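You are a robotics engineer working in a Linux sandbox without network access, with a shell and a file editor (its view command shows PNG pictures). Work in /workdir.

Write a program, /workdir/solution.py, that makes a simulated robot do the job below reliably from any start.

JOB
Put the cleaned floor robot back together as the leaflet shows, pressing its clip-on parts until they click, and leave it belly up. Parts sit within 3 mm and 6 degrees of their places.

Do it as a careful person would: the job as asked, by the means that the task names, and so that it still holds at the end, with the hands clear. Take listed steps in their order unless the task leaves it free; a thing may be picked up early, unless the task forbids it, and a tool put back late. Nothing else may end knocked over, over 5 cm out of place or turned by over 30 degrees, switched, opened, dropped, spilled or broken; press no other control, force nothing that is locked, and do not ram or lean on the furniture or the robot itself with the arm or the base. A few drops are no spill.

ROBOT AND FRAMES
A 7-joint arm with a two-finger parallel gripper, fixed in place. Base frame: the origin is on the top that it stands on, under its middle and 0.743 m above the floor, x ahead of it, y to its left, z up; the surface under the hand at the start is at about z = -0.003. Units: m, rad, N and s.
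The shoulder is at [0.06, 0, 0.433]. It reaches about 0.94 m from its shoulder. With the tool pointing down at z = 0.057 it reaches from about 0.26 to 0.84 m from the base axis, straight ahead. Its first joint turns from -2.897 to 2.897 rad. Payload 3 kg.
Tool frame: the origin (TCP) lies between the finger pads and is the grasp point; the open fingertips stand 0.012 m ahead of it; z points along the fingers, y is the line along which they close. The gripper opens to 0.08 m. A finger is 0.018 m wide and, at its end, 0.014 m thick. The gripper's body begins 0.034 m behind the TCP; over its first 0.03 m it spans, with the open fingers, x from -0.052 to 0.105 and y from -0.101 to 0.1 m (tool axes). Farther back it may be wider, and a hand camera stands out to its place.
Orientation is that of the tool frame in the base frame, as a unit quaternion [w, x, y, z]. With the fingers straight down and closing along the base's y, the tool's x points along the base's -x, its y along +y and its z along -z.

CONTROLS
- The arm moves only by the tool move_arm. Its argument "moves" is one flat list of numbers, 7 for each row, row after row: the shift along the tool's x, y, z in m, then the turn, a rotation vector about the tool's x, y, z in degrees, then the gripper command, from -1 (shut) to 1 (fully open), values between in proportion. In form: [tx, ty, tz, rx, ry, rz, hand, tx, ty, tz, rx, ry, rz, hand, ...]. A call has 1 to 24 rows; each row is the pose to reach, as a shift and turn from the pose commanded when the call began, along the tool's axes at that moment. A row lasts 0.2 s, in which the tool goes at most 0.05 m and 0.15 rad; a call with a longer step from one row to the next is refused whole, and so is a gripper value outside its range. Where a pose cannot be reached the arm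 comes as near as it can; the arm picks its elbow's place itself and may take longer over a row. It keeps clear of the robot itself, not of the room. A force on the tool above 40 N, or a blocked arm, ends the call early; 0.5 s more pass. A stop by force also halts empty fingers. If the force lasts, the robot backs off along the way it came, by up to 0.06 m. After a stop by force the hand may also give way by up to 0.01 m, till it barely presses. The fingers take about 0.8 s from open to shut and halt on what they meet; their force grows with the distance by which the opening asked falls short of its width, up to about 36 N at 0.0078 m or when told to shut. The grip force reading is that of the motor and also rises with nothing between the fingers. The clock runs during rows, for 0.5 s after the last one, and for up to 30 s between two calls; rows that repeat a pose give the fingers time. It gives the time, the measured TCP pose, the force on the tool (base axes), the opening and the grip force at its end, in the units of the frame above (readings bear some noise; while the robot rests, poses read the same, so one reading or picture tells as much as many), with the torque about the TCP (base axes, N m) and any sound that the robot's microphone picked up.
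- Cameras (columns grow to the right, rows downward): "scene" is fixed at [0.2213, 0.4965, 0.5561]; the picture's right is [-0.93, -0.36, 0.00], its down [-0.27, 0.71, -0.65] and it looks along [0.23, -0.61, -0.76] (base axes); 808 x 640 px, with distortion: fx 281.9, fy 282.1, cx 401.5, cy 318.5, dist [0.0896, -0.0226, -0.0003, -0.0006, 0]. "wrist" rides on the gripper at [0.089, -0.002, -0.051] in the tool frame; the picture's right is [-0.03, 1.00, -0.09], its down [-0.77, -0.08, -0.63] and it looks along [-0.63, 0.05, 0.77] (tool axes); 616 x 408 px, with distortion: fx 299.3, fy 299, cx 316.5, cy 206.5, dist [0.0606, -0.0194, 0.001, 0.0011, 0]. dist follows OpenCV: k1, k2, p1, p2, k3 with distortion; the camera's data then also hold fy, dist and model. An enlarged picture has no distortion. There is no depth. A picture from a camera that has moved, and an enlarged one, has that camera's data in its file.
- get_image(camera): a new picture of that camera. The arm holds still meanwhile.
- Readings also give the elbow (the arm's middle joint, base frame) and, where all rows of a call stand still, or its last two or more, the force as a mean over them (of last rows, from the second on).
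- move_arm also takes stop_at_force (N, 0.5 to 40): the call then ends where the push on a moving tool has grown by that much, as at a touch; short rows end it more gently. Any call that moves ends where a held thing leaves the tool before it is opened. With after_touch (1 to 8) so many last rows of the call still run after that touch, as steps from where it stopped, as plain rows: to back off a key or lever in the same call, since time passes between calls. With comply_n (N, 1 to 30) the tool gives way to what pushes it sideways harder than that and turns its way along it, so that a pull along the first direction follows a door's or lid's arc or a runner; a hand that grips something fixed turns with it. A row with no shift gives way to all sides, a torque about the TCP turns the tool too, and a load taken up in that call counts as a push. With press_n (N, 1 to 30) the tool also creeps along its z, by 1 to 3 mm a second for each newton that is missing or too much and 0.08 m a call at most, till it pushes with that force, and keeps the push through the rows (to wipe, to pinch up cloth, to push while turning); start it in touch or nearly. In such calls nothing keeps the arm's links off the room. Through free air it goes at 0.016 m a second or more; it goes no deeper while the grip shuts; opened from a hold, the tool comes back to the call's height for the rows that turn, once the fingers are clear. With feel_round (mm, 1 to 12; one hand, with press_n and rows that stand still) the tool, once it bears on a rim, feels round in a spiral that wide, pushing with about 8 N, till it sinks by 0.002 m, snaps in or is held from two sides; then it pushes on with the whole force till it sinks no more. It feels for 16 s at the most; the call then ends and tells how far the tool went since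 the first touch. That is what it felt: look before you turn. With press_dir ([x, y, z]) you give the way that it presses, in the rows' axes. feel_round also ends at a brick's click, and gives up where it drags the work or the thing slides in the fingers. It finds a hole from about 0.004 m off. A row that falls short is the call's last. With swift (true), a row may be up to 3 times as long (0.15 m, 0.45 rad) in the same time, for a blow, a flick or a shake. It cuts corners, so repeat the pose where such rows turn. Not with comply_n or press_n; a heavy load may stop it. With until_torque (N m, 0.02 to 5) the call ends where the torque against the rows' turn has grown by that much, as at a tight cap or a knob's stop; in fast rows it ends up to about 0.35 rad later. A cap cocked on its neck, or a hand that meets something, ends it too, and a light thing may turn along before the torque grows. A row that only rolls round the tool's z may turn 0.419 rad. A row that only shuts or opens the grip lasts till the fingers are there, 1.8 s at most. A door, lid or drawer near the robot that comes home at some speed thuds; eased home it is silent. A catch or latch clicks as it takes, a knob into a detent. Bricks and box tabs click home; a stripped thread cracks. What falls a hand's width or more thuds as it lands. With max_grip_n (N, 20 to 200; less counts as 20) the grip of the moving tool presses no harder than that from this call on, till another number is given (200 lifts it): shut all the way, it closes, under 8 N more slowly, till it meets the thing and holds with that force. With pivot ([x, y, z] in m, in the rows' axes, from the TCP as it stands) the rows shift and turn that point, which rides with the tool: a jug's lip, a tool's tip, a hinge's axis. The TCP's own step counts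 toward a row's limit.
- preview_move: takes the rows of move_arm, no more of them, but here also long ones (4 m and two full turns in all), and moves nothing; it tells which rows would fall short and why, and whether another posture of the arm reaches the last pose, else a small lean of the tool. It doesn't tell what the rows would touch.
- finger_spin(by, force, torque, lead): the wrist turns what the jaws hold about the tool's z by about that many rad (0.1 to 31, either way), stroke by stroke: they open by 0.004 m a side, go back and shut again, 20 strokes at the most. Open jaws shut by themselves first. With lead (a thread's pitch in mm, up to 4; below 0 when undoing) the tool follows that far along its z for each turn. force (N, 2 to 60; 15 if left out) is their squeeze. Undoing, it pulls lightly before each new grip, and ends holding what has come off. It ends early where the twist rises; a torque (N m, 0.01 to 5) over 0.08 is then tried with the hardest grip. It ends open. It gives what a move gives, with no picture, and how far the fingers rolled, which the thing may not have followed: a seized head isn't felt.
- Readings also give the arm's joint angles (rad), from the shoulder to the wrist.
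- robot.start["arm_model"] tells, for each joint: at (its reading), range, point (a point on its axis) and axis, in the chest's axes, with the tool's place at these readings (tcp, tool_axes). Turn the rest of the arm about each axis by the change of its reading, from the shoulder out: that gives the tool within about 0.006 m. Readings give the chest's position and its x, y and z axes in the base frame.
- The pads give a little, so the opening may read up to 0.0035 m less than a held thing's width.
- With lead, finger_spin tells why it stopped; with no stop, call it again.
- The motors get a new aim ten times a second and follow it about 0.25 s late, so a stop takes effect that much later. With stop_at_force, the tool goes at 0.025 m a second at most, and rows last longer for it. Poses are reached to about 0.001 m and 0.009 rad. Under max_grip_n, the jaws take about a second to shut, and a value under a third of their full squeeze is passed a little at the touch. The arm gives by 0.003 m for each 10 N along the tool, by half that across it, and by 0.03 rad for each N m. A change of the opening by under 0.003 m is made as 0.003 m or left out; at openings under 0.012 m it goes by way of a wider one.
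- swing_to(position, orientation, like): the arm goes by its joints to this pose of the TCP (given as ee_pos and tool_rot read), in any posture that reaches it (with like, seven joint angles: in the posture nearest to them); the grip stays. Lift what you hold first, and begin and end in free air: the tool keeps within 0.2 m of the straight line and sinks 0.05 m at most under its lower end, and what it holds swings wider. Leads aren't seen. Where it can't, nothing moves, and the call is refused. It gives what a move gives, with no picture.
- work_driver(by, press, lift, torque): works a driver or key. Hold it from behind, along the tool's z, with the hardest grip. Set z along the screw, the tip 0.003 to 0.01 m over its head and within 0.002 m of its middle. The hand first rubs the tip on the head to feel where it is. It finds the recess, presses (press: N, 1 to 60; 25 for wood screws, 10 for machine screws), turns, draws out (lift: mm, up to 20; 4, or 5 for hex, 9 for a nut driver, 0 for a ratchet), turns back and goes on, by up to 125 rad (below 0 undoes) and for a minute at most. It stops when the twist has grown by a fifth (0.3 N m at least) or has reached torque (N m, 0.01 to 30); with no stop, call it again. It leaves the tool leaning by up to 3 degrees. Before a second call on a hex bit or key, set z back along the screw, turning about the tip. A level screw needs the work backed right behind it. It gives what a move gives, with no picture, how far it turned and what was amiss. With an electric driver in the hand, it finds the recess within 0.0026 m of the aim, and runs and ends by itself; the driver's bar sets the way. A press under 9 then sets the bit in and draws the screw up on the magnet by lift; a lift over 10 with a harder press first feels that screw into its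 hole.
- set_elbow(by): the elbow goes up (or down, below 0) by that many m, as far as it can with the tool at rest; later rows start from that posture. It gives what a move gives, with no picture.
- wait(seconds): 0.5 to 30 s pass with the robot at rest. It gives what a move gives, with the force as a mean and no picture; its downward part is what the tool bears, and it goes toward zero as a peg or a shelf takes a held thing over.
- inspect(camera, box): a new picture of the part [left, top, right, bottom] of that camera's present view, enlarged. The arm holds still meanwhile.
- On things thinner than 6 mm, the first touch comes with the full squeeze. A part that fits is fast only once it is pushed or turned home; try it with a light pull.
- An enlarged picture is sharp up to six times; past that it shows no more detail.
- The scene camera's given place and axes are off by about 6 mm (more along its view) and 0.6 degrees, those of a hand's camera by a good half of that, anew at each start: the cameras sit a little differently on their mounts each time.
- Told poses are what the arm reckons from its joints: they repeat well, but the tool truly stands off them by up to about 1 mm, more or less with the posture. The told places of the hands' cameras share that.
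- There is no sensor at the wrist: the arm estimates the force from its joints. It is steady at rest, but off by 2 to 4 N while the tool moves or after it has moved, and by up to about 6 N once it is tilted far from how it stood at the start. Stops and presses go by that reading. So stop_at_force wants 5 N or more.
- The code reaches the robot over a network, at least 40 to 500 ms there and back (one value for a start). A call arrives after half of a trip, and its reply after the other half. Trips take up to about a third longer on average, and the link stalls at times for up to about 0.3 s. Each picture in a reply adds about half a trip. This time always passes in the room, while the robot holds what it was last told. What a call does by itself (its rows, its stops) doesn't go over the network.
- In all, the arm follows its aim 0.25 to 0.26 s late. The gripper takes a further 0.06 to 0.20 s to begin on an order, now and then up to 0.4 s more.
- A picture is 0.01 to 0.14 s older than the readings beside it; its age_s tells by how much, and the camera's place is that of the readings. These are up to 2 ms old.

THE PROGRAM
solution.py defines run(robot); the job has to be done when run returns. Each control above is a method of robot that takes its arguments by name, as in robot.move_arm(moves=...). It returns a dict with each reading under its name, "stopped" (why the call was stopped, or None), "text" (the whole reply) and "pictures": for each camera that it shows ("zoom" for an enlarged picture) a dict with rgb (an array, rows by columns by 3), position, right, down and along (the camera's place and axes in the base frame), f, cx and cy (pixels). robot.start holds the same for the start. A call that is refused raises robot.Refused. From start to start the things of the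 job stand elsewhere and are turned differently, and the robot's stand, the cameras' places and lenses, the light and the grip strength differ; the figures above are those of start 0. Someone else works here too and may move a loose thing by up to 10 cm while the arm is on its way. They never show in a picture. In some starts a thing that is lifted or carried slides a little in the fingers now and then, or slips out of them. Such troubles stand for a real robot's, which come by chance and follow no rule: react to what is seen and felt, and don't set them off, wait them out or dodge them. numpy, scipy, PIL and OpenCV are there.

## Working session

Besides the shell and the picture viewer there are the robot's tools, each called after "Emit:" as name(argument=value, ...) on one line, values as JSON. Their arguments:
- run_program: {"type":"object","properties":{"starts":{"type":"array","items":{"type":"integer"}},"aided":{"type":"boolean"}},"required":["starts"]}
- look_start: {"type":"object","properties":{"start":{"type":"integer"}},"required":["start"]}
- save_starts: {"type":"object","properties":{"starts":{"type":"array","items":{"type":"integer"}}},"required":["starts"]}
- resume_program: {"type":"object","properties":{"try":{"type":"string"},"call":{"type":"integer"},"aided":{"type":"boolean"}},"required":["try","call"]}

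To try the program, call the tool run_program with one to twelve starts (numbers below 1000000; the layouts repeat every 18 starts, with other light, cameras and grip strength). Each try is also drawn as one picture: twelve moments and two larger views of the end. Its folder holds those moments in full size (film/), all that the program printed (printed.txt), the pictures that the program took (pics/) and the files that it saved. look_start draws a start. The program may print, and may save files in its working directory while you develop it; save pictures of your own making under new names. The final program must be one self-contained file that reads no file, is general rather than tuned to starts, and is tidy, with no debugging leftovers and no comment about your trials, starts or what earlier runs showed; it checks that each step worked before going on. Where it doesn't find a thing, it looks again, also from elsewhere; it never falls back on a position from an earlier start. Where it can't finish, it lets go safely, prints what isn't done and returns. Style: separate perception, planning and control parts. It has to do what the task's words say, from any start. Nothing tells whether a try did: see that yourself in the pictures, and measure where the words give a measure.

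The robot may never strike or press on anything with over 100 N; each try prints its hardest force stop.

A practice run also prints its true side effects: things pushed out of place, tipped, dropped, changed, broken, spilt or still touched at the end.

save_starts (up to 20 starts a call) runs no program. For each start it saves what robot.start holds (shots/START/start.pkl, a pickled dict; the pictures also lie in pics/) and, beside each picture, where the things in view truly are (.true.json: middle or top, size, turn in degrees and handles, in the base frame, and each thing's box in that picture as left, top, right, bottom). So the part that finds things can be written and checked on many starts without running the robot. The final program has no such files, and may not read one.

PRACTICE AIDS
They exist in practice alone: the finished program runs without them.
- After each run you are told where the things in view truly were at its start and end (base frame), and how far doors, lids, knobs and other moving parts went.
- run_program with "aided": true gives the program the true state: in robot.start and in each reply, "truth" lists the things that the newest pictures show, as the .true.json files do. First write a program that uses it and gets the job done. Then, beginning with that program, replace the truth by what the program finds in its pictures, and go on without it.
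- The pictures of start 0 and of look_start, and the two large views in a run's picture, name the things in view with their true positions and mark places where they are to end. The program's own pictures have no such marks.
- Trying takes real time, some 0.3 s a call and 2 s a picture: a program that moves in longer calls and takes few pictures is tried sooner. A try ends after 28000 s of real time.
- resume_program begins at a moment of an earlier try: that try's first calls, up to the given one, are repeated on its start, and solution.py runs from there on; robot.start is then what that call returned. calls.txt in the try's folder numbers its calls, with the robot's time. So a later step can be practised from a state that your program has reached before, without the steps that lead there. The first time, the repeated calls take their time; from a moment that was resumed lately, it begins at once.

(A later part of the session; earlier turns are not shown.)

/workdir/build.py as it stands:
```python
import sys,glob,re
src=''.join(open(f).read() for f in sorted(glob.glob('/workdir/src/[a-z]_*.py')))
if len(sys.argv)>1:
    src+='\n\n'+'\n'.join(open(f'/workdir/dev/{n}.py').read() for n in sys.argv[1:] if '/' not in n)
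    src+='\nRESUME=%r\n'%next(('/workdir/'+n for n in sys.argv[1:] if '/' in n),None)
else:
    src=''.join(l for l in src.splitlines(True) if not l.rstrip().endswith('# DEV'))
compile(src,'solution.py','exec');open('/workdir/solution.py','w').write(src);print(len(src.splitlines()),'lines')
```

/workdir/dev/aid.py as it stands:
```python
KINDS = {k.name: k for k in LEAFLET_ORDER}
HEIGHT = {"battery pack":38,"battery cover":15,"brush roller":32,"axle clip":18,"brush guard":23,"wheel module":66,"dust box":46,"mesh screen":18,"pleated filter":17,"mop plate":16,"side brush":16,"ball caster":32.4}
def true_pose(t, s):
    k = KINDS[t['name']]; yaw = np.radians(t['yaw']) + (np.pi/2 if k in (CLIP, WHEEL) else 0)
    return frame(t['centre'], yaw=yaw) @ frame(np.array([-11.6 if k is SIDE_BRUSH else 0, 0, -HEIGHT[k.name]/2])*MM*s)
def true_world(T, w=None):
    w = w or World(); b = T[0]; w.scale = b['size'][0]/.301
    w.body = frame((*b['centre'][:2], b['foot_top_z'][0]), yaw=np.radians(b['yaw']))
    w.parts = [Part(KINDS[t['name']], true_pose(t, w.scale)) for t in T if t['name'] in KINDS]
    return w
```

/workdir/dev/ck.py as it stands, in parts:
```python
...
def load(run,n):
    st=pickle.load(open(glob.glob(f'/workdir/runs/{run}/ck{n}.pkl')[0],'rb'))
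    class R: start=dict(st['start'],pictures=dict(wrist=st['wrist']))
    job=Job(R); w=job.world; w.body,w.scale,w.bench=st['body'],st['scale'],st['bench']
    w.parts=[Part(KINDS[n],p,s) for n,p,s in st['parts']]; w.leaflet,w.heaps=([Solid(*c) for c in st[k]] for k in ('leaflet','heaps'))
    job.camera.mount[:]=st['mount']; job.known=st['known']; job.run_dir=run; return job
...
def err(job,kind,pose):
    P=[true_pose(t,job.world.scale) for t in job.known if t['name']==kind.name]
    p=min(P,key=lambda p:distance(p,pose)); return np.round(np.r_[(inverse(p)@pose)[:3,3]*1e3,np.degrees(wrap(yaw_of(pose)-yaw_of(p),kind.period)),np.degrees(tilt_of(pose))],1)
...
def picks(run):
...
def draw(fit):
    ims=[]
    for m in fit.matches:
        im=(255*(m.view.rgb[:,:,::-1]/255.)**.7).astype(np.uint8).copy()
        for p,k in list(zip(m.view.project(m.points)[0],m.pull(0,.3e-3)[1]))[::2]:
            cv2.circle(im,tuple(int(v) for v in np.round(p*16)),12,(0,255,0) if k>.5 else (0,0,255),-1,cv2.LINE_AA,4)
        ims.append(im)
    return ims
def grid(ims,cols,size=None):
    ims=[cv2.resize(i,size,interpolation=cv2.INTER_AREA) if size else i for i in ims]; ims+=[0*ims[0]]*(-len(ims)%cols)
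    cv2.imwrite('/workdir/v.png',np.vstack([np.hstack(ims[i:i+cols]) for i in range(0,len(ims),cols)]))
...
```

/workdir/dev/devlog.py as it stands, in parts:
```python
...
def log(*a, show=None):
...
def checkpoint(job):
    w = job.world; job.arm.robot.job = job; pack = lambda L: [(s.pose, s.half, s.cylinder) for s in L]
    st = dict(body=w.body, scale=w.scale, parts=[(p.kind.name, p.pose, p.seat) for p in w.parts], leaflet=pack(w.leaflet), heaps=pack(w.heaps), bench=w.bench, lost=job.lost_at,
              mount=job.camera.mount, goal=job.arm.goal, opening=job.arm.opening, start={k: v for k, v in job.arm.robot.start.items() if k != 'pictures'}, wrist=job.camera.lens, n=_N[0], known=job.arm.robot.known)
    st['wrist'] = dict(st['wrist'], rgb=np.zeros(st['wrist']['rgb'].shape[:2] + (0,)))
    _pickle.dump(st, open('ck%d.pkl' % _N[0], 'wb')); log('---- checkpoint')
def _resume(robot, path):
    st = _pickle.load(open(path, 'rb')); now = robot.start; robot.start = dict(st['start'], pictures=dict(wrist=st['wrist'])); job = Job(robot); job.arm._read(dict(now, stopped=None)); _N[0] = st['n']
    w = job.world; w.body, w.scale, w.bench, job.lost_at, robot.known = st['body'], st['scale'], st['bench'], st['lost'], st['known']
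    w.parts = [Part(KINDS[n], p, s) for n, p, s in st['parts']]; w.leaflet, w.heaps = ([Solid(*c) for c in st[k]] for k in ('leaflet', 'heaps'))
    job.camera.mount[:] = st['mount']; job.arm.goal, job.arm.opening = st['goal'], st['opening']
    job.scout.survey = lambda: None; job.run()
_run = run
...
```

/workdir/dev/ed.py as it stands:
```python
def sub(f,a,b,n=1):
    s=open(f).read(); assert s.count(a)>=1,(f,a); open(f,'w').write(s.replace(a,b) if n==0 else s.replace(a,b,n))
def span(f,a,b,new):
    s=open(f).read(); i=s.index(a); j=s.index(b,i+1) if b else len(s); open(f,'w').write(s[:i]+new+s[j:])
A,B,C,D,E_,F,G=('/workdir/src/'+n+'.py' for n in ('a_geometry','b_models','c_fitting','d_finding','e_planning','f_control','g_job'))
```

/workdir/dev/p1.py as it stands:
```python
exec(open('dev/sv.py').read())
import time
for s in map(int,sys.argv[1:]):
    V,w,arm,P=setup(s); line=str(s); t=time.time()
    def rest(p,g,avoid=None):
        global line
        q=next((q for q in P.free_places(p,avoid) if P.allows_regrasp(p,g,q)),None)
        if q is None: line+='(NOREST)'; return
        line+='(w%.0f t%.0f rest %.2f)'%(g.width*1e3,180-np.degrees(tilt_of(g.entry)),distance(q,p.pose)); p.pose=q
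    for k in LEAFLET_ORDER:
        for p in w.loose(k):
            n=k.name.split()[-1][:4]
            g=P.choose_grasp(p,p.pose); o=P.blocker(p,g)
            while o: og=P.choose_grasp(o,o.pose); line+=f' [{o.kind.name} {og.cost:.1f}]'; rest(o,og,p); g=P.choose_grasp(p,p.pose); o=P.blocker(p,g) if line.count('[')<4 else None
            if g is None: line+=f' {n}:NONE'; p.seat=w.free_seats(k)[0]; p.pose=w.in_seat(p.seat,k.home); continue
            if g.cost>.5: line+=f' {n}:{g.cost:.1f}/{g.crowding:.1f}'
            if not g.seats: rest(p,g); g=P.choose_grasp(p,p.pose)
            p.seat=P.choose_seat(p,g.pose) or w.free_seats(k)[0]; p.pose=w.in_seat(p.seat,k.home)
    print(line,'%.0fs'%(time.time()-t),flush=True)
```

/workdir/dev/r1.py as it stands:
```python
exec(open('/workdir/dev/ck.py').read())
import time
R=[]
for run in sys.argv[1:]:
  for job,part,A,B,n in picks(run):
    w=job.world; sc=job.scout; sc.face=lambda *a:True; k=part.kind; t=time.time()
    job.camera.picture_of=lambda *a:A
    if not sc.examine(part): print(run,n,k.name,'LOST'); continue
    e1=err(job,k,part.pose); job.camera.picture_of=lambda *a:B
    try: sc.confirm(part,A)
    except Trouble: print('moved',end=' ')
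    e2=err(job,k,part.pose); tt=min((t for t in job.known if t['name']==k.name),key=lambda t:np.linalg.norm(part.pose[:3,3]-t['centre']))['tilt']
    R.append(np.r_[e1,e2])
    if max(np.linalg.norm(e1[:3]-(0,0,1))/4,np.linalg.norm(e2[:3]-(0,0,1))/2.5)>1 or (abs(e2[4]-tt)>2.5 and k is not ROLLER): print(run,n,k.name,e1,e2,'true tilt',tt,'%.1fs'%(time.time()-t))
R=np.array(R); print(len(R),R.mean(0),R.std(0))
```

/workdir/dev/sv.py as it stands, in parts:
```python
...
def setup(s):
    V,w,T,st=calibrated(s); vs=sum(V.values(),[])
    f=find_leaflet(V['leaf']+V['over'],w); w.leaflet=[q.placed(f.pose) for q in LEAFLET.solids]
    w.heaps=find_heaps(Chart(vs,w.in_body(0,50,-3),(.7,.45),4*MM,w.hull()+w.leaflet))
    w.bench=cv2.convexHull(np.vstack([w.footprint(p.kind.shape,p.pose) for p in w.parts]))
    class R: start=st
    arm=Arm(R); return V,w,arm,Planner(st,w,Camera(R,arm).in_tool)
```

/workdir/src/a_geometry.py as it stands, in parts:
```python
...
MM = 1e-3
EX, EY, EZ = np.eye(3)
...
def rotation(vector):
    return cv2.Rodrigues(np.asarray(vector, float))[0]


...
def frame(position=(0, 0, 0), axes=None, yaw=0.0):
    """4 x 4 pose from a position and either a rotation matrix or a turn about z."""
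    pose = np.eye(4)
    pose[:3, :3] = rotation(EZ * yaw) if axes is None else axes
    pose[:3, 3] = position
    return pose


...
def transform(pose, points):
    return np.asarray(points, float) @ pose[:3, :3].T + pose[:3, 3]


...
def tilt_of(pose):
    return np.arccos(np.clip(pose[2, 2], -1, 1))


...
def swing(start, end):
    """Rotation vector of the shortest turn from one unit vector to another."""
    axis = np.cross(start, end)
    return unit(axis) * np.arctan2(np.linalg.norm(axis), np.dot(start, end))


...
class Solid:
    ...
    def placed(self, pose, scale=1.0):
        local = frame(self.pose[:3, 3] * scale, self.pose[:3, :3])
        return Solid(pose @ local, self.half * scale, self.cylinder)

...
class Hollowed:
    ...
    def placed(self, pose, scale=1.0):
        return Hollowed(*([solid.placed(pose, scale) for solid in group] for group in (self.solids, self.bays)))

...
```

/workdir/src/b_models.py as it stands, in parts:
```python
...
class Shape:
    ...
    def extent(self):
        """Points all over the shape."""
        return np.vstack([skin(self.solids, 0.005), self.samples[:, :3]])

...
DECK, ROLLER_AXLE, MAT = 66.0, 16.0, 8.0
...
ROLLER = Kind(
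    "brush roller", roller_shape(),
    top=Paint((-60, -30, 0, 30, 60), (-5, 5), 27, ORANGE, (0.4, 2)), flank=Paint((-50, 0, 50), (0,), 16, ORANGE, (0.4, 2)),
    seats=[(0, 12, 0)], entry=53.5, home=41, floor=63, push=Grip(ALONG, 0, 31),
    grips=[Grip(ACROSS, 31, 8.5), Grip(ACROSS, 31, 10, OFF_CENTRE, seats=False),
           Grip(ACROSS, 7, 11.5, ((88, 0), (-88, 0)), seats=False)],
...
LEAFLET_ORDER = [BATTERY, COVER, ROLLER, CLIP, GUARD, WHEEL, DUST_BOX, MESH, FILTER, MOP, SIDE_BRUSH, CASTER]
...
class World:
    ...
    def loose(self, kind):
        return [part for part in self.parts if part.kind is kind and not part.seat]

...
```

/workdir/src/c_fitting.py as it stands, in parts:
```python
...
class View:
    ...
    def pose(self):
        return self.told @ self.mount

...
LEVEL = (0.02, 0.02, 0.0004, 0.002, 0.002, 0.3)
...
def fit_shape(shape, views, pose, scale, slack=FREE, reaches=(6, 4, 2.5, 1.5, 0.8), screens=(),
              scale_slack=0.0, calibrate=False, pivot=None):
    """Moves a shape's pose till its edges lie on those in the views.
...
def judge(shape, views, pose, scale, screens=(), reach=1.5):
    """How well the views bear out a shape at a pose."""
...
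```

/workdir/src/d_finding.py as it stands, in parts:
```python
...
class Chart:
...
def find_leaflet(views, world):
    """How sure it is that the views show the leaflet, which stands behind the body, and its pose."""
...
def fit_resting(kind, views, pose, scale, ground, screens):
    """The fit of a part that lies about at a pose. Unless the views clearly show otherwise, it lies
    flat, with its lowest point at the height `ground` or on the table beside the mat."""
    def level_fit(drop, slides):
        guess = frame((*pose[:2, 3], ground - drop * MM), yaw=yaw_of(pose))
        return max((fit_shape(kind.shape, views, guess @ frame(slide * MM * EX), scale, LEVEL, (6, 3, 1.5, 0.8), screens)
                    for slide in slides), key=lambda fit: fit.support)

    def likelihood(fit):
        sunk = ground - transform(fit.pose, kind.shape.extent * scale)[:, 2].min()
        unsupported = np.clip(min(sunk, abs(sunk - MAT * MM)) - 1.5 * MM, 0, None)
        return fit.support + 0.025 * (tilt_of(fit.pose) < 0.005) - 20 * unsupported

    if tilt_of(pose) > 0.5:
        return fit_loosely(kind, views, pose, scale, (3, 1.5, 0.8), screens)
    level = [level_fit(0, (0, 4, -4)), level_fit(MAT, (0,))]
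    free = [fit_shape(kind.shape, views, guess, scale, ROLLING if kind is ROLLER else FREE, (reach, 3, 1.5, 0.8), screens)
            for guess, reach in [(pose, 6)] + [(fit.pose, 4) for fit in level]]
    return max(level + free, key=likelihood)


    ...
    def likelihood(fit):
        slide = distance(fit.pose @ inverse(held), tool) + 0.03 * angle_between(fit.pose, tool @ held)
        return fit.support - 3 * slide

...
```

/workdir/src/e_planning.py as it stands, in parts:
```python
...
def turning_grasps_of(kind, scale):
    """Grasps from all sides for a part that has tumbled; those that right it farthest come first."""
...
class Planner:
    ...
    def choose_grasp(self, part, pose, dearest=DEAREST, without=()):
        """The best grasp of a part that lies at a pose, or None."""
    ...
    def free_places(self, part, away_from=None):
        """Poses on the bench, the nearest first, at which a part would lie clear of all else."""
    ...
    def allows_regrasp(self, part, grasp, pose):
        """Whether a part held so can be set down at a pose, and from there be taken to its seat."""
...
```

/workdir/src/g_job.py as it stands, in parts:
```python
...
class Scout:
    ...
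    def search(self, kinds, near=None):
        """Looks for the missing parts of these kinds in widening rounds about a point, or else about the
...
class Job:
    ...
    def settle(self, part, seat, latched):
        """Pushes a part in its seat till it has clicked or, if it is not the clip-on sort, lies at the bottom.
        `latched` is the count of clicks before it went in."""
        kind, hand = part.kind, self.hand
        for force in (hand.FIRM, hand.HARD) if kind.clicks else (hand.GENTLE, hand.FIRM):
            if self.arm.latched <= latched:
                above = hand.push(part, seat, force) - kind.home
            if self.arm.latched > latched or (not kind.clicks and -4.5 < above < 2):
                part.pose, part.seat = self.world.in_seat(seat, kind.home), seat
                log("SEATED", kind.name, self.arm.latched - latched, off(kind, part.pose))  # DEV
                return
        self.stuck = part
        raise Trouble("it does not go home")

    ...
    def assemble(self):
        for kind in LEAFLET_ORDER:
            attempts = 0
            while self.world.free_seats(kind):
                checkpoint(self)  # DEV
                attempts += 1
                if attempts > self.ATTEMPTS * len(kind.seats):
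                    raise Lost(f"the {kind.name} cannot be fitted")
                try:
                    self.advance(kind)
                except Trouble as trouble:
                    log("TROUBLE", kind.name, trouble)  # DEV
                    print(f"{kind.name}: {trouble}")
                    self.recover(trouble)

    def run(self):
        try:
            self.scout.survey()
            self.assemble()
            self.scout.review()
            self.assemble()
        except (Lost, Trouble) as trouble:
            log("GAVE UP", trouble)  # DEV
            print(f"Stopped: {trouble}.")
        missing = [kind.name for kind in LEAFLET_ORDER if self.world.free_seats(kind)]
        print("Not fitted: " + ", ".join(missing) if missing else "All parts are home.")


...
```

```bash
cd /workdir && cat > dev/u2.py <<'EOF'
exec(open('dev/ck.py').read()); import time
job=load('025_start13',54); w=job.world; P=job.planner; rng=np.random.default_rng(1)
for k in LEAFLET_ORDER:
    if len(sys.argv)>1 and not re.search(sys.argv[1],k.name): continue
    w.tumbled={k}; part=w.loose(k)[0]; home=part.pose.copy(); t=time.time(); G=turning_grasps_of(k,w.scale); print(k.name,len(G),sum(np.isfinite(g.cost) for g in G),'%.0fs'%(time.time()-t))
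    place=next(P.free_places(part))
    for name,rv in (('side',EX*np.pi/2),('end',EY*np.pi/2),('upside',EX*np.pi)):
        if k is ROLLER and name=='end': continue
        for trial in range(2):
            ax=rotation(EZ*rng.uniform(0,7))@rotation(rv); part.pose=frame(place[:3,3]-w.scale*np.r_[(ax@k.shape.core)[:2],(k.shape.extent@ax[2]).min()],ax); line=f'  {name}:'; t=time.time()
            for step in range(4):
                g=P.choose_grasp(part,part.pose)
                if g is None: line+=' NONE'; break
                line+=' [cost %.1f w%.0f tool tilt %.0f'%(g.cost,g.width*1e3,180-np.degrees(tilt_of(part.pose@g.entry)))
                if g.seats: line+=' SEATS]'; break
                q=next((q for q in islice(P.free_places(part),600) if P.allows_regrasp(part,g,q)),None)
                if q is None: line+=' NOREST'; break
                part.pose=q@g.rest; line+=' -> tilt %.0f tool %.0f]'%(np.degrees(tilt_of(part.pose)),180-np.degrees(tilt_of(part.pose@g.pose)))
                # settle on nearest face
                up=part.pose[2,:3]; i=np.abs(up).argmax(); face=np.sign(up[i])*np.eye(3)[i]; ax=rotation(swing(part.pose[:3,:3]@face,EZ))@part.pose[:3,:3]
                part.pose=frame(q[:3,3]-w.scale*np.r_[(ax@k.shape.core)[:2],(k.shape.extent@ax[2]).min()],ax)
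            print(line,'%.0fs'%(time.time()-t),flush=True)
    part.pose=home
EOF
(timeout 550 python3 dev/u2.py 'battery|roller|clip|guard|wheel' > /tmp/a.txt 2>&1 &) ; timeout 550 python3 dev/u2.py 'dust|mesh|filter|mop|side|caster' > /tmp/b.txt 2>&1; sleep 5; cat /tmp/a.txt /tmp/b.txt
```

```text
battery pack 2808 2774 3s
  side: [cost 2.9 w70 tool tilt 18 -> tilt 10 tool 62] [cost 0.0 w35 tool tilt 0 SEATS] 1s
  side: [cost 2.5 w70 tool tilt 54 -> tilt 10 tool 26] [cost 0.0 w35 tool tilt 0 SEATS] 0s
  end: [cost 2.4 w35 tool tilt 54 -> tilt 10 tool 26] [cost 0.0 w35 tool tilt 0 SEATS] 0s
  end: [cost 2.4 w35 tool tilt 54 -> tilt 10 tool 26] [cost 0.0 w35 tool tilt 0 SEATS] 1s
  upside: [cost 4.7 w35 tool tilt 24 -> tilt 70 tool 86] [cost 2.6 w35 tool tilt 30 -> tilt 10 tool 50] [cost 0.0 w35 tool tilt 0 SEATS] 1s
  upside: [cost 4.7 w35 tool tilt 24 -> tilt 70 tool 86] [cost 2.4 w35 tool tilt 18 -> tilt 10 tool 62] [cost 0.0 w35 tool tilt 0 SEATS] 2s
battery cover 1496 1448 2s
  side: [cost 5.2 w3 tool tilt 48 -> tilt 90 tool 42] [cost 2.4 w68 tool tilt 54 -> tilt 10 tool 26] [cost 0.0 w11 tool tilt 0 SEATS] 1s
  side: [cost 5.2 w3 tool tilt 48 -> tilt 90 tool 42] [cost 2.5 w68 tool tilt 30 -> tilt 10 tool 50] [cost 0.0 w11 tool tilt 0 SEATS] 1s
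  end: [cost 2.4 w68 tool tilt 54 -> tilt 10 tool 26] [cost 0.0 w11 tool tilt 0 SEATS] 0s
  end: [cost 2.4 w68 tool tilt 54 -> tilt 10 tool 26] [cost 0.0 w11 tool tilt 0 SEATS] 0s
  upside: [cost 4.7 w68 tool tilt 24 -> tilt 70 tool 86] [cost 2.7 w68 tool tilt 30 -> tilt 10 tool 50] [cost 0.0 w11 tool tilt 0 SEATS] 0s
  upside: [cost 4.7 w68 tool tilt 24 -> tilt 70 tool 86] [cost 2.4 w68 tool tilt 54 -> tilt 10 tool 26] [cost 0.0 w11 tool tilt 0 SEATS] 0s
brush roller 368 368 1s
  side: NONE 0s
  side: NONE 0s
  upside: [cost 4.8 w29 tool tilt 24 -> tilt 70 tool 86] [cost 2.4 w29 tool tilt 54 -> tilt 10 tool 26] [cost 0.0 w29 tool tilt 0 SEATS] 2s
  upside: [cost 5.1 w29 tool tilt 36 -> tilt 80 tool 64] [cost 2.4 w29 tool tilt 54 -> tilt 10 tool 26] [cost 0.0 w29 tool tilt 0 SEATS] 2s
axle clip 2400 1714 4s
  side: [cost 3.3 w28 tool tilt 18 -> tilt 30 tool 42] [cost 0.0 w28 tool tilt 0 SEATS] 1s
  side: [cost 3.3 w28 tool tilt 42 -> tilt 30 tool 18] [cost 0.0 w28 tool tilt 0 SEATS] 1s
  end: [cost 2.6 w16 tool tilt 54 -> tilt 10 tool 26] [cost 0.0 w28 tool tilt 0 SEATS] 0s
  end: [cost 2.6 w16 tool tilt 54 -> tilt 10 tool 26] [cost 0.0 w28 tool tilt 0 SEATS] 0s
  upside: [cost 5.8 w16 tool tilt 24 -> tilt 100 tool 56] [cost 3.2 w16 tool tilt 6 -> tilt 30 tool 54] [cost 0.0 w28 tool tilt 0 SEATS] 1s
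  upside: [cost 5.8 w16 tool tilt 24 -> tilt 100 tool 56] [cost 3.2 w16 tool tilt 6 -> tilt 30 tool 54] [cost 0.0 w28 tool tilt 0 SEATS] 1s
brush guard 842 842 2s
  side: [cost 5.2 w10 tool tilt 0 -> tilt 90 tool 90] [cost 2.4 w68 tool tilt 30 -> tilt 10 tool 50] [cost 0.0 w13 tool tilt 0 SEATS] 1s
  side: [cost 5.2 w10 tool tilt 12 -> tilt 90 tool 78] [cost 2.4 w68 tool tilt 54 -> tilt 10 tool 26] [cost 0.0 w13 tool tilt 0 SEATS] 2s
  end: [cost 2.5 w68 tool tilt 30 -> tilt 10 tool 50] [cost 0.0 w13 tool tilt 0 SEATS] 0s
  end: [cost 2.4 w68 tool tilt 54 -> tilt 10 tool 26] [cost 0.0 w13 tool tilt 0 SEATS] 2s
  upside: [cost 4.5 w68 tool tilt 24 -> tilt 70 tool 86] [cost 2.6 w68 tool tilt 30 -> tilt 10 tool 50] [cost 0.0 w13 tool tilt 0 SEATS] 2s
  upside: [cost 4.3 w68 tool tilt 36 -> tilt 60 tool 84] [cost 2.6 w68 tool tilt 54 -> tilt 10 tool 26] [cost 0.0 w13 tool tilt 0 SEATS] 2s
wheel module 938 936 2s
  side: [cost 6.1 w60 tool tilt 36 -> tilt 90 tool 34] [cost 2.2 w29 tool tilt 30 -> tilt 0 tool 60] [cost 0.0 w17 tool tilt 0 SEATS] 1s
  side: NONE 0s
  end: [cost 2.2 w29 tool tilt 30 -> tilt 0 tool 60] [cost 0.0 w17 tool tilt 0 SEATS] 1s
  end: [cost 2.7 w29 tool tilt 6 -> tilt 10 tool 74] [cost 0.0 w17 tool tilt 0 SEATS] 1s
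  upside: [cost 4.5 w29 tool tilt 36 -> tilt 60 tool 84] [cost 2.1 w29 tool tilt 30 -> tilt 0 tool 60] [cost 0.0 w17 tool tilt 0 SEATS] 1s
dust box 1152 1152 3s
  side: [cost 5.2 w42 tool tilt 36 -> tilt 90 tool 54] [cost 2.2 w46 tool tilt 30 -> tilt 0 tool 60] [cost 0.0 w46 tool tilt 0 SEATS] 1s
  side: [cost 5.2 w42 tool tilt 48 -> tilt 90 tool 42] [cost 2.4 w46 tool tilt 6 -> tilt 10 tool 74] [cost 0.0 w46 tool tilt 0 SEATS] 1s
  end: [cost 2.1 w46 tool tilt 30 -> tilt 0 tool 60] [cost 0.0 w46 tool tilt 0 SEATS] 0s
  end: [cost 2.1 w46 tool tilt 30 -> tilt 0 tool 60] [cost 0.0 w46 tool tilt 0 SEATS] 0s
  upside: [cost 4.5 w46 tool tilt 48 -> tilt 70 tool 62] [cost 2.3 w46 tool tilt 30 -> tilt 0 tool 60] [cost 0.0 w46 tool tilt 0 SEATS] 1s
  upside: [cost 4.5 w46 tool tilt 48 -> tilt 70 tool 62] [cost 2.2 w46 tool tilt 54 -> tilt 0 tool 36] [cost 0.0 w46 tool tilt 0 SEATS] 1s
mesh screen 1164 1140 2s
  side: [cost 5.2 w4 tool tilt 36 -> tilt 90 tool 54] [cost 2.4 w39 tool tilt 54 -> tilt 10 tool 26] [cost 0.3 w30 tool tilt 0 SEATS] 2s
  side: [cost 5.2 w4 tool tilt 36 -> tilt 90 tool 54] [cost 2.4 w39 tool tilt 54 -> tilt 10 tool 26] [cost 0.2 w7 tool tilt 0 SEATS] 1s
  end: [cost 2.4 w39 tool tilt 54 -> tilt 10 tool 26] [cost 0.5 w7 tool tilt 0 SEATS] 1s
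  end: [cost 2.4 w39 tool tilt 54 -> tilt 10 tool 26] [cost 0.2 w7 tool tilt 0 SEATS] 1s
  upside: [cost 5.0 w39 tool tilt 12 -> tilt 80 tool 88] [cost 2.5 w39 tool tilt 30 -> tilt 10 tool 50] [cost 0.0 w30 tool tilt 0 SEATS] 2s
  upside: [cost 7.3 w39 tool tilt 36 -> tilt 90 tool 54] [cost 2.4 w39 tool tilt 54 -> tilt 10 tool 26] [cost 0.2 w7 tool tilt 0 SEATS] 1s
pleated filter 962 956 2s
  side: [cost 5.2 w15 tool tilt 36 -> tilt 90 tool 54] [cost 2.6 w46 tool tilt 18 -> tilt 10 tool 62] [cost 0.0 w46 tool tilt 0 SEATS] 1s
  side: [cost 5.2 w15 tool tilt 36 -> tilt 90 tool 54] [cost 2.4 w46 tool tilt 54 -> tilt 0 tool 36] [cost 0.0 w46 tool tilt 0 SEATS] 1s
  end: [cost 2.4 w46 tool tilt 42 -> tilt 0 tool 48] [cost 0.0 w46 tool tilt 0 SEATS] 0s
  end: [cost 2.3 w46 tool tilt 42 -> tilt 0 tool 48] [cost 0.0 w46 tool tilt 0 SEATS] 0s
  upside: [cost 6.2 w46 tool tilt 0 -> tilt 90 tool 90] [cost 2.3 w46 tool tilt 42 -> tilt 0 tool 48] [cost 0.0 w46 tool tilt 0 SEATS] 2s
  upside: [cost 6.2 w46 tool tilt 0 -> tilt 90 tool 90] [cost 2.4 w46 tool tilt 54 -> tilt 10 tool 26] [cost 0.0 w46 tool tilt 0 SEATS] 2s
mop plate 1404 1404 2s
  side: [cost 5.2 w15 tool tilt 12 -> tilt 90 tool 78] [cost 2.3 w30 tool tilt 42 -> tilt 0 tool 48] [cost 0.1 w30 tool tilt 0 SEATS] 1s
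  side: [cost 5.2 w15 tool tilt 0 -> tilt 90 tool 90] [cost 2.4 w30 tool tilt 18 -> tilt 10 tool 62] [cost 0.0 w30 tool tilt 0 SEATS] 1s
  end: [cost 2.3 w30 tool tilt 42 -> tilt 0 tool 48] [cost 0.1 w30 tool tilt 0 SEATS] 0s
  end: [cost 2.3 w30 tool tilt 42 -> tilt 0 tool 48] [cost 0.1 w30 tool tilt 0 SEATS] 0s
  upside: [cost 4.4 w30 tool tilt 36 -> tilt 60 tool 84] [cost 2.4 w30 tool tilt 54 -> tilt 10 tool 26] [cost 0.0 w30 tool tilt 0 SEATS] 0s
  upside: [cost 4.4 w30 tool tilt 36 -> tilt 60 tool 84] [cost 2.3 w30 tool tilt 42 -> tilt 0 tool 48] [cost 0.1 w30 tool tilt 0 SEATS] 1s
side brush 360 348 2s
  side: [cost 3.4 w22 tool tilt 41 -> tilt 20 tool 40] [cost 0.0 w22 tool tilt 0 SEATS] 1s
  side: [cost 3.3 w22 tool tilt 35 -> tilt 20 tool 52] [cost 0.0 w22 tool tilt 0 SEATS] 0s
  end: [cost 2.7 w22 tool tilt 30 -> tilt 10 tool 50] [cost 0.1 w22 tool tilt 0 SEATS] 0s
  end: [cost 3.3 w22 tool tilt 6 -> tilt 30 tool 54] [cost 0.0 w22 tool tilt 0 SEATS] 0s
  upside: [cost 5.6 w22 tool tilt 24 -> tilt 90 tool 66] [cost 3.3 w22 tool tilt 6 -> tilt 30 tool 54] [cost 0.1 w22 tool tilt 0 SEATS] 1s
  upside: [cost 6.0 w22 tool tilt 12 -> tilt 100 tool 68] [cost 3.1 w22 tool tilt 18 -> tilt 20 tool 52] [cost 0.1 w22 tool tilt 0 SEATS] 1s
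ball caster 480 446 1s
  side: NONE 0s
  side: NONE 0s
  end: [cost 3.2 w26 tool tilt 6 -> tilt 30 tool 54] [cost 0.0 w26 tool tilt 0 SEATS] 0s
  end: [cost 3.2 w26 tool tilt 18 -> tilt 20 tool 52] [cost 0.0 w26 tool tilt 0 SEATS] 1s
  upside: [cost 5.9 w26 tool tilt 48 -> tilt 110 tool 22] [cost 3.2 w26 tool tilt 6 -> tilt 30 tool 54] [cost 0.0 w26 tool tilt 0 SEATS] 1s
  upside: [cost 5.9 w26 tool tilt 48 -> tilt 110 tool 22] [cost 3.0 w26 tool tilt 18 -> tilt 20 tool 52] [cost 0.0 w26 tool tilt 0 SEATS] 1s
```

```bash
cd /workdir && cat > /tmp/e.py <<'EOF'
exec(open('dev/ed.py').read())
sub(G,"-4.5 < above < 2)","-3.5 < above < 2.5)")
sub(G,"                except Trouble as trouble:\n                    log(\"TROUBLE\"","                except (Trouble, self.arm.robot.Refused) as trouble:\n                    log(\"TROUBLE\"")
sub(G,"except (Lost, Trouble) as trouble:","except (Lost, Trouble, self.arm.robot.Refused) as trouble:")
sub('dev/sv.py',"f=find_leaflet(V['leaf']+V['over'],w); w.leaflet=[q.placed(f.pose)","_,f=find_leaflet(V['leaf']+V['over'],w); w.leaflet=[q.placed(f)")
sub('dev/devlog.py',"lost=job.lost_at,","lost=job.lost_at, tumbled=[k.name for k in w.tumbled],")
sub('dev/devlog.py',"    job.scout.survey = lambda: None","    w.tumbled = {KINDS[n] for n in st.get('tumbled', ())}\n    job.scout.survey = lambda: None")
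EOF
python3 /tmp/e.py; (timeout 560 python3 dev/p1.py $(seq 18 35) > /tmp/a.txt 2>&1 &) ; timeout 560 python3 dev/r1.py 025_start6 025_start7 025_start11 025_start15 025_start16 025_start17 025_start10 > /tmp/b.txt 2>&1; cat /tmp/a.txt /tmp/b.txt
```

```text
18 2s
19 pack:1.9/0.0(w74 t40 rest 0.19) [dust box 0.0](w49 t0 rest 0.06) roll:3.0/0.3(w7 t26 rest 0.14) clip:1.1/0.0(w17 t0 rest 0.03) 12s
20 pack:1.7/0.0(w71 t20 rest 0.16) clip:0.8/0.8 2s
21 clip:2.4/0.0(w28 t30 rest 0.10) clip:1.5/0.0(w16 t20 rest 0.11) box:1.7/0.0(w3 t20 rest 0.12) 4s
22 pack:2.0/0.6(w38 t0 rest 0.17) roll:1.4/0.0(w31 t20 rest 0.10) clip:1.2/0.1(w17 t0 rest 0.03) guar:1.5/0.0(w32 t20 rest 0.10) 5s
23 2s
24 pack:0.8/0.5 2s
25 pack:0.8/0.6 clip:1.3/0.0(w16 t10 rest 0.09) scre:1.4/0.5 2s
26 2s
27 pack:0.7/0.5 guar:1.3/0.0(w30 t10 rest 0.09) box:1.5/0.0(w3 t10 rest 0.10) [mop plate 0.0](w30 t0 rest 0.54) 6s
28 [wheel module 0.1](w18 t0 rest 0.19) pack:1.5/0.5 clip:0.6/0.2 3s
29 clip:1.2/0.0(w17 t0 rest 0.02) 2s
30 pack:1.6/0.0(w74 t30 rest 0.57) clip:0.9/0.8 2s
31 scre:0.9/0.4 3s
32 pack:2.8/1.3(w72 t10 rest 0.18) cove:1.4/0.4 clip:1.6/0.0(w29 t10 rest 0.18) guar:1.4/0.0(w31 t20 rest 0.10) 3s
33 pack:1.9/0.6(w37 t0 rest 0.21) guar:1.5/0.0(w31 t20 rest 0.11) 2s
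34 pack:0.6/0.0 roll:0.7/0.4 2s
35 pack:1.6/0.0(w75 t30 rest 0.14) roll:0.5/0.2 clip:1.1/0.0(w17 t0 rest 0.03) scre:1.1/1.0 4s
025_start6 218 wheel module [-3.1  1.1 -7.7  0.4  0.1] [ 0.3 -0.4 -0.2  0.4  0.1] true tilt 0 2.5s
025_start6 276 dust box [ 0.1 -0.2 -1.3  0.5  0. ] [-0.2 -0.3 -1.7  0.4  0.1] true tilt 0 2.9s
025_start6 357 mop plate [-0.7  0.8 -0.7  0.5  0. ] [-0.4  2.1  0.4  0.5  9.2] true tilt 0 3.1s
025_start7 240 wheel module [-3.1 -0.3 -3.5  0.2  2.8] [ 0.5 -0.2  0.8  0.   0. ] true tilt 0 2.1s
025_start7 370 mop plate [-0.1  1.3  0.5 -0.2  6.1] [0.5 0.8 1.4 0.1 6.6] true tilt 0 3.4s
025_start7 389 mop plate [-0.3  0.9  0.8  0.1  4.6] [0.2 0.7 1.9 0.2 5.4] true tilt 0 2.7s
025_start15 136 battery pack [-0.4  0.3 -1.5 -0.3  0.1] [ 0.   0.3 -1.6 -0.3  0.1] true tilt 0 1.9s
025_start15 347 wheel module [ 2.1  2.7 -3.9  0.1  3. ] [-0.6  0.5 -0.2  0.4  0.1] true tilt 0 1.9s
025_start15 405 dust box [ 1.5  0.3 -1.  -0.1  5.7] [ 1.7  0.6 -1.   0.   6.1] true tilt 7 3.0s
025_start15 422 dust box [-0.  -0.2 -1.6  0.2  0.1] [-0.2  0.  -1.6  0.1  0.3] true tilt 7 2.1s
025_start16 322 pleated filter [ 0.8 -0.1  1.5  0.2  1.1] [0.7 0.2 0.5 0.1 0. ] true tilt 7 1.9s
025_start17 102 battery pack [ 0.2  0.1 -1.3  0.5  0. ] [ 0.1  0.2 -1.8  0.5  0.3] true tilt 0 2.2s
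116 [ 0.008  0.122 -0.124 -0.047  0.559  0.028  0.09   0.06  -0.184  0.512] [0.644 0.634 1.202 1.482 1.634 0.409 0.495 0.827 1.117 1.633]
```

```bash
cd /workdir && cat > dev/r2.py <<'EOF'
exec(open('/workdir/dev/ck.py').read())
ims=[]
for run,N in (('025_start6',357),('025_start7',370),('025_start7',389)):
  for job,part,A,B,n in picks(run):
    if n!=N: continue
    w=job.world; k=part.kind
    t=min((t for t in job.known if t['name']==k.name),key=lambda t:np.linalg.norm(part.pose[:3,3]-t['centre'])); tp=true_pose(t,w.scale)
    f=judge(k.shape,A+B,tp,w.scale); print(f.support,t, w.body[2,3])
    g=fit_resting(k,A+B,tp,w.scale,w.body[2,3],[]); print(g.support,err(job,k,g.pose))
    l=fit_shape(k.shape,A+B,tp,w.scale,LEVEL); print(l.support,err(job,k,l.pose))
    ims+=draw(l)[:3]
grid(ims,3,(616,408))
EOF
python3 dev/r2.py
```

```text
0.6867122696371433 {'name': 'mop plate', 'centre': [0.498, -0.24, 0.008], 'size': [0.185, 0.031, 0.016], 'yaw': -90.0, 'tilt': 0, 'foot_top_z': [0.0, 0.016]} -0.00047092084012953506
0.9191980506575531 [-0.4  2.1  0.4  0.5  9.1]
0.8848939226293323 [-0.6  0.5 -0.4  0.5  0.1]
0.7598948976071168 {'name': 'mop plate', 'centre': [0.468, -0.267, 0.008], 'size': [0.182, 0.031, 0.015], 'yaw': -83.0, 'tilt': 0, 'foot_top_z': [0.0, 0.016]} 0.0014565489088082667
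0.870398773469594 [0.4 0.8 1.4 0.1 6.5]
0.8055989628419075 [ 0.3 -0.1  0.7  0.1  0. ]
0.7909739119477619 {'name': 'mop plate', 'centre': [0.399, -0.225, 0.008], 'size': [0.182, 0.031, 0.015], 'yaw': -83.0, 'tilt': 0, 'foot_top_z': [0.0, 0.016]} 0.0014565489088082667
0.9389827130397003 [0.2 0.7 1.9 0.2 5.3]
0.8627251613212539 [ 0.1 -0.2  1.   0.1  0.1]
```

View /workdir/v.png

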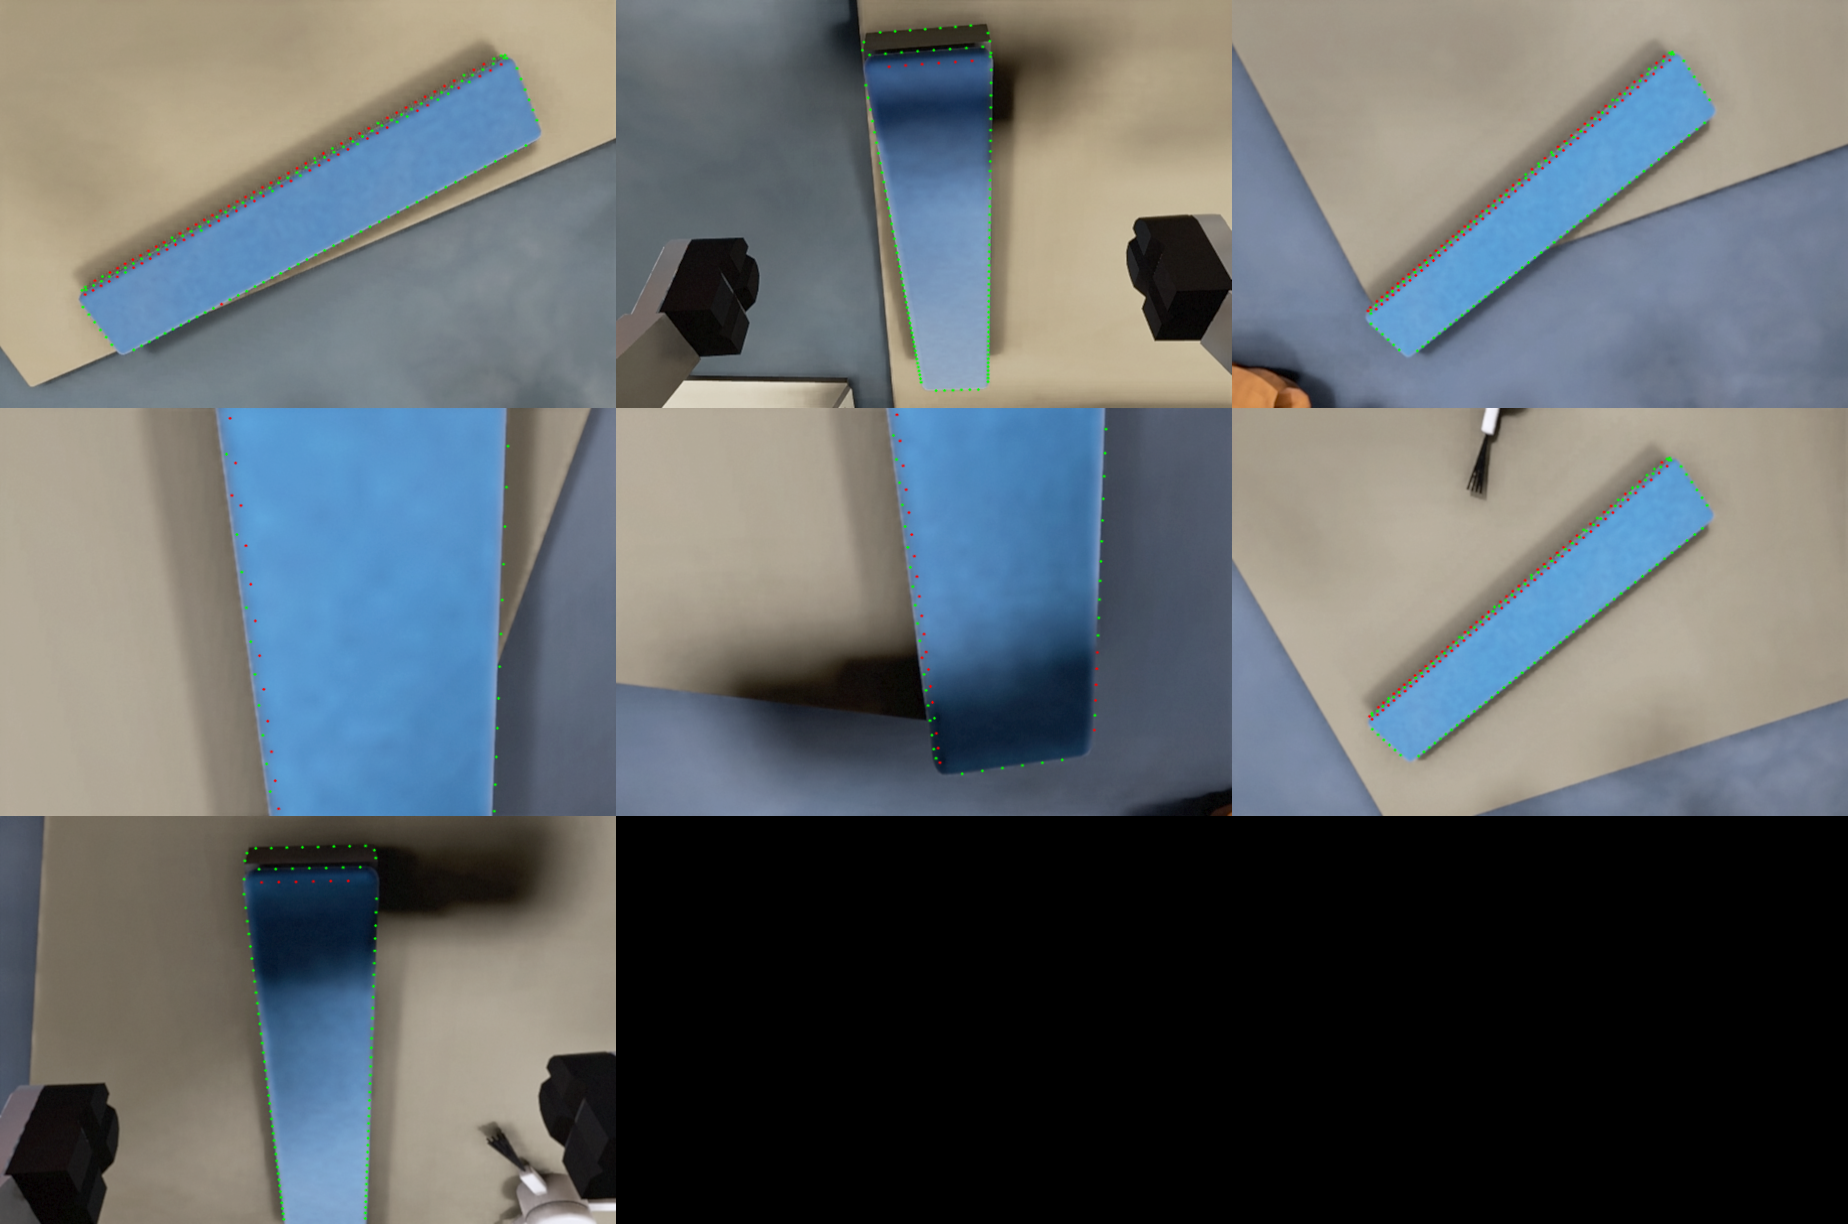

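```bash
cd /workdir && cat > /tmp/e.py <<'EOF'
exec(open('dev/ed.py').read())
sub(D,"return fit.support + 0.025 * (tilt_of(fit.pose) < 0.005) - 20 * unsupported","return 0.4 * np.log(max(fit.evidence, 1)) + 0.025 * (tilt_of(fit.pose) < 0.005) - 20 * unsupported")
EOF
python3 /tmp/e.py; (timeout 560 python3 dev/r1.py 025_start16 025_start17 025_start10 025_start13 025_start8 > /tmp/a.txt 2>&1 &) ; timeout 560 python3 dev/r1.py 025_start6 025_start7 025_start11 025_start15  > /tmp/b.txt 2>&1; sleep 20; cat /tmp/a.txt /tmp/b.txt
```

```text
025_start16 322 pleated filter [ 0.8 -0.1  1.5  0.2  1.1] [0.7 0.2 0.5 0.1 0. ] true tilt 7 3.2s
025_start17 102 battery pack [ 0.2  0.1 -1.3  0.5  0. ] [ 0.1  0.2 -1.8  0.5  0.3] true tilt 0 2.8s
025_start13 426 side brush [-2.4  1.6  0.8 -0.  10.9] [-0.7 -0.8  6.4  0.3  0.2] true tilt 0 2.7s
025_start8 183 brush guard [ 1.   0.7 -1.2  0.1  0. ] [ 1.1  0.9 -1.3  0.1  0.1] true tilt 0 7.8s
025_start8 206 wheel module [ 1.2  0.7 -1.4 -0.5  0.2] [ 0.9  0.9 -1.5 -0.5  0.2] true tilt 0 3.6s
025_start8 259 dust box [ 0.3  3.  -3.3 -0.6  5.4] [ 1.5  3.4 -1.5 -0.1  5.8] true tilt 6 4.4s
74 [ 0.053  0.196 -0.169 -0.112  0.388  0.008  0.189 -0.076 -0.076  0.304] [0.595 0.685 0.845 0.838 1.583 0.516 0.693 1.065 0.669 1.139]
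025_start6 218 wheel module [-3.1  1.1 -7.7  0.4  0.1] [ 0.3 -0.4 -0.2  0.4  0.1] true tilt 0 3.3s
025_start6 276 dust box [ 0.1 -0.2 -1.3  0.5  0. ] [-0.2 -0.3 -1.7  0.4  0.1] true tilt 0 3.2s
025_start6 357 mop plate [-0.7  0.8 -0.7  0.5  0. ] [-0.4  2.1  0.4  0.5  9.2] true tilt 0 3.5s
025_start7 240 wheel module [-3.3  0.9 -6.9  0.   0.1] [ 0.5 -0.2  0.8  0.   0. ] true tilt 0 2.3s
025_start7 370 mop plate [-0.1  1.3  0.5 -0.2  6.1] [0.5 0.8 1.4 0.1 6.6] true tilt 0 3.9s
025_start7 389 mop plate [-0.3  0.9  0.8  0.1  4.6] [0.2 0.7 1.9 0.2 5.4] true tilt 0 3.7s
025_start11 368 mop plate [-0.4 -0.4  0.6 -0.   0. ] [-0.6 -1.9  1.5 -0.1 10.1] true tilt 0 3.7s
025_start15 136 battery pack [-0.4  0.3 -1.5 -0.3  0.1] [ 0.   0.3 -1.6 -0.3  0.1] true tilt 0 3.2s
025_start15 347 wheel module [ 2.1  2.7 -3.9  0.1  3. ] [-0.6  0.5 -0.2  0.4  0.1] true tilt 0 3.2s
025_start15 405 dust box [ 1.5  0.3 -1.  -0.1  5.7] [ 1.7  0.6 -1.   0.   6.1] true tilt 7 2.7s
025_start15 422 dust box [-0.  -0.2 -1.6  0.2  0.1] [-0.2  0.  -1.6  0.1  0.3] true tilt 7 3.2s
68 [-0.049  0.162 -0.11   0.034  0.743  0.046  0.037  0.287  0.059  0.818] [0.769 0.714 1.635 1.805 1.926 0.422 0.556 0.892 1.433 2.195]
```

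```bash
cd /workdir && cat > /tmp/e.py <<'EOF'
exec(open('dev/ed.py').read())
span(D,"    def likelihood(fit):\n        sunk","    if tilt_of(pose) > 0.5:",'''    def likelihood(fit):
        sunk = ground - transform(fit.pose, kind.shape.extent * scale)[:, 2].min()
        unsupported = np.clip(min(sunk, abs(sunk - MAT * MM)) - 1.5 * MM, 0, None)
        leaning = 0.025 if sunk > 0.5 * MAT * MM else 0.09
        return fit.support - leaning * (tilt_of(fit.pose) > 0.005) - 20 * unsupported

''')
EOF
python3 /tmp/e.py; (timeout 560 python3 dev/r1.py 025_start16 025_start17 025_start10 025_start13 025_start8 021_start0 021_start1 > /tmp/a.txt 2>&1 &) ; timeout 560 python3 dev/r1.py 025_start6 025_start7 025_start11 025_start15 021_start3 021_start9 022_start50 > /tmp/b.txt 2>&1; sleep 15; cat /tmp/a.txt /tmp/b.txt
```

```text
025_start16 322 pleated filter [ 0.8 -0.1  1.5  0.2  1.1] [0.7 0.2 0.5 0.1 0. ] true tilt 7 3.9s
025_start17 102 battery pack [ 0.2  0.1 -1.3  0.5  0. ] [ 0.1  0.2 -1.8  0.5  0.3] true tilt 0 2.7s
025_start13 426 side brush [-2.4  1.6  0.8 -0.  10.9] [-0.7 -0.8  6.4  0.3  0.2] true tilt 0 4.0s
025_start8 183 brush guard [ 1.   0.7 -1.2  0.1  0. ] [ 1.1  0.9 -1.3  0.1  0.1] true tilt 0 6.7s
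025_start8 206 wheel module [ 1.2  0.7 -1.4 -0.5  0.2] [ 0.9  0.9 -1.5 -0.5  0.2] true tilt 0 2.8s
025_start8 259 dust box [ 0.3  3.  -3.3 -0.6  5.4] [ 1.5  3.4 -1.5 -0.1  5.8] true tilt 6 3.6s
021_start1 408 pleated filter [ 1.1 -2.2  0.1  0.1 10.5] [ 1.2 -2.2 -0.1  0.1 10.4] true tilt 11 3.5s
104 [ 0.031  0.094 -0.174 -0.196  0.485  0.     0.102 -0.11  -0.148  0.425] [0.582 0.692 0.78  1.257 1.821 0.5   0.689 0.945 1.059 1.574]
025_start6 218 wheel module [-3.1  1.1 -7.7  0.4  0.1] [ 0.3 -0.4 -0.2  0.4  0.1] true tilt 0 3.5s
025_start6 276 dust box [ 0.1 -0.2 -1.3  0.5  0. ] [-0.2 -0.3 -1.7  0.4  0.1] true tilt 0 3.4s
025_start7 240 wheel module [-3.1 -0.3 -3.5  0.2  2.8] [ 0.5 -0.2  0.8  0.   0. ] true tilt 0 2.8s
025_start15 136 battery pack [-0.4  0.3 -1.5 -0.3  0.1] [ 0.   0.3 -1.6 -0.3  0.1] true tilt 0 3.1s
025_start15 347 wheel module [ 2.1  2.7 -3.9  0.1  3. ] [-0.6  0.5 -0.2  0.4  0.1] true tilt 0 3.3s
025_start15 405 dust box [ 1.5  0.3 -1.  -0.1  5.7] [ 1.7  0.6 -1.   0.   6.1] true tilt 7 4.5s
025_start15 422 dust box [-0.  -0.2 -1.6  0.2  0.1] [-0.2  0.  -1.6  0.1  0.3] true tilt 7 4.2s
021_start3 251 axle clip [ 0.  -3.7  3.   0.   0. ] [ 0.4 -3.7  3.1  0.   0. ] true tilt 0 2.2s
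021_start3 299 wheel module [-4.5 -1.4 -4.2 -0.5  3.5] [-0.6 -0.9  0.8 -0.1  0.2] true tilt 0 2.8s
021_start3 464 mop plate [-1.9  1.   3.7 -1.4 11.4] [-0.7  0.   1.  -0.1  4.3] true tilt 15 3.6s
021_start3 537 mop plate [-2.4 -2.9 -6.5  0.   0. ] [ 0.4  0.2  1.4 -0.3  3.2] true tilt 15 3.1s
021_start9 244 wheel module [-4.4  0.7 -3.1  0.7  6.2] [0.2 0.1 0.8 0.5 0. ] true tilt 0 2.4s
021_start9 259 wheel module [-4.   0.5 -3.3  0.7  5.4] [-0.1  0.   0.3  0.4  0. ] true tilt 0 2.6s
021_start9 333 dust box [-0.2  0.9  0.4  0.1  1. ] [-0.1  0.8 -0.1  0.1  0.9] true tilt 7 3.4s
112 [-0.202 -0.007  0.182  0.201  0.789 -0.005 -0.066  0.539 -0.196  0.432] [0.98  0.834 1.596 1.867 2.065 0.435 0.598 0.839 1.585 1.344]
```

```bash
cd /workdir && ./lg 021_start3 '^2[2-7][0-9] ' 170 | head -50
```

```text
220 330: in hand 0.988 0.636 <0.5 -0.1 -0.3|-0.1 0.7 0.1> {0.1 -1.5 1.3|-0 t1}  #32
220 330: body 0.96 0.216 <0.2 -0.3 0.2|0.1 -0.1 0> 1  #33
222 334: release at 66.58 0 
223 336:   ~ moved axle clip [1 -2 -2] -1 
227 342:   > stopped in row 7: touch 
228 344: press 14 -0.0003 [-4.5 -6.3 14.8] 
229 346: press 22 -0.0001 [-5.1 -5.9 21.1] 
230 348: press 29 -0.0001 [-7.3 -8.9 28.6] 
231 349: pushed axle clip 65.14 
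234 353:   > stopped in row 5: touch 
235 355: press 14 -0.0003 [-2.4 -3.1 14] 
236 357: press 22 -0.0002 [-4.8 -6.8 23.5] 
237 359: press 29 -0.0002 [-6.1 -8.8 29.5] 
238 360: pushed axle clip 65.14 
239 362: TROUBLE axle clip it does not go home 
247 370: relocated 0.853 <-0.6 -1.0 -0.5|-0.2 -0.2 -0.1>  #34
247 370: ---- checkpoint 
249 374: examined axle clip 0.825 0.825 0.629 {3.4 -2.5 -3.6|-6 t6}  #35
249 374: grasp axle clip 3.3 3.1 True 0.028 0.037 
251 385: confirm 0.826 0.869 0.803 {0.4 -3.0 2.9|-0 t3}  #36
255 392: gripped 0.0272 0.028 [-0.3 0 0.3] 
257 393: in hand 0.987 0.652 <-0.9 0 3.3|-0.1 -17.8 0.2> {0 3.9 0.9|-0 t21}  #37
260 397: in hand 0.982 0.652 <0.7 -0.1 -0.6|0 0.1 0.1> {-0.2 0.3 1.0|0 t0}  #38
260 397: body 0.959 0.182 <0.6 0.4 0.3|0.2 0 0> 1  #39
263 403: press 14 -0.0003 [-4 -5.4 15.3] 
264 405:   > heard: snap 
264 405: press 22 -0.0015 [-3.7 -8.1 23.1] 
265 406: release at 60.59 1 
267 409: SEATED axle clip 1 {-0.1 -0.1 -0.2|0 t0} 
267 409: ---- checkpoint 
271 415: examined brush guard 0.913 0.913 1 {-0.1 0.6 1.5|0 t0}  #40
271 415: grasp brush guard 0.0063 0 True 0.0131 0.029 
273 418: confirm 0.918 0.929 1 {-0.2 0.5 1.4|0 t0}  #41
277 425: gripped 0.0122 0.0131 [-0.1 0.4 0.5] 
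```

```bash
cd /workdir && python3 build.py aid devlog && cp -r src src_026
```

```text
2298 lines
```

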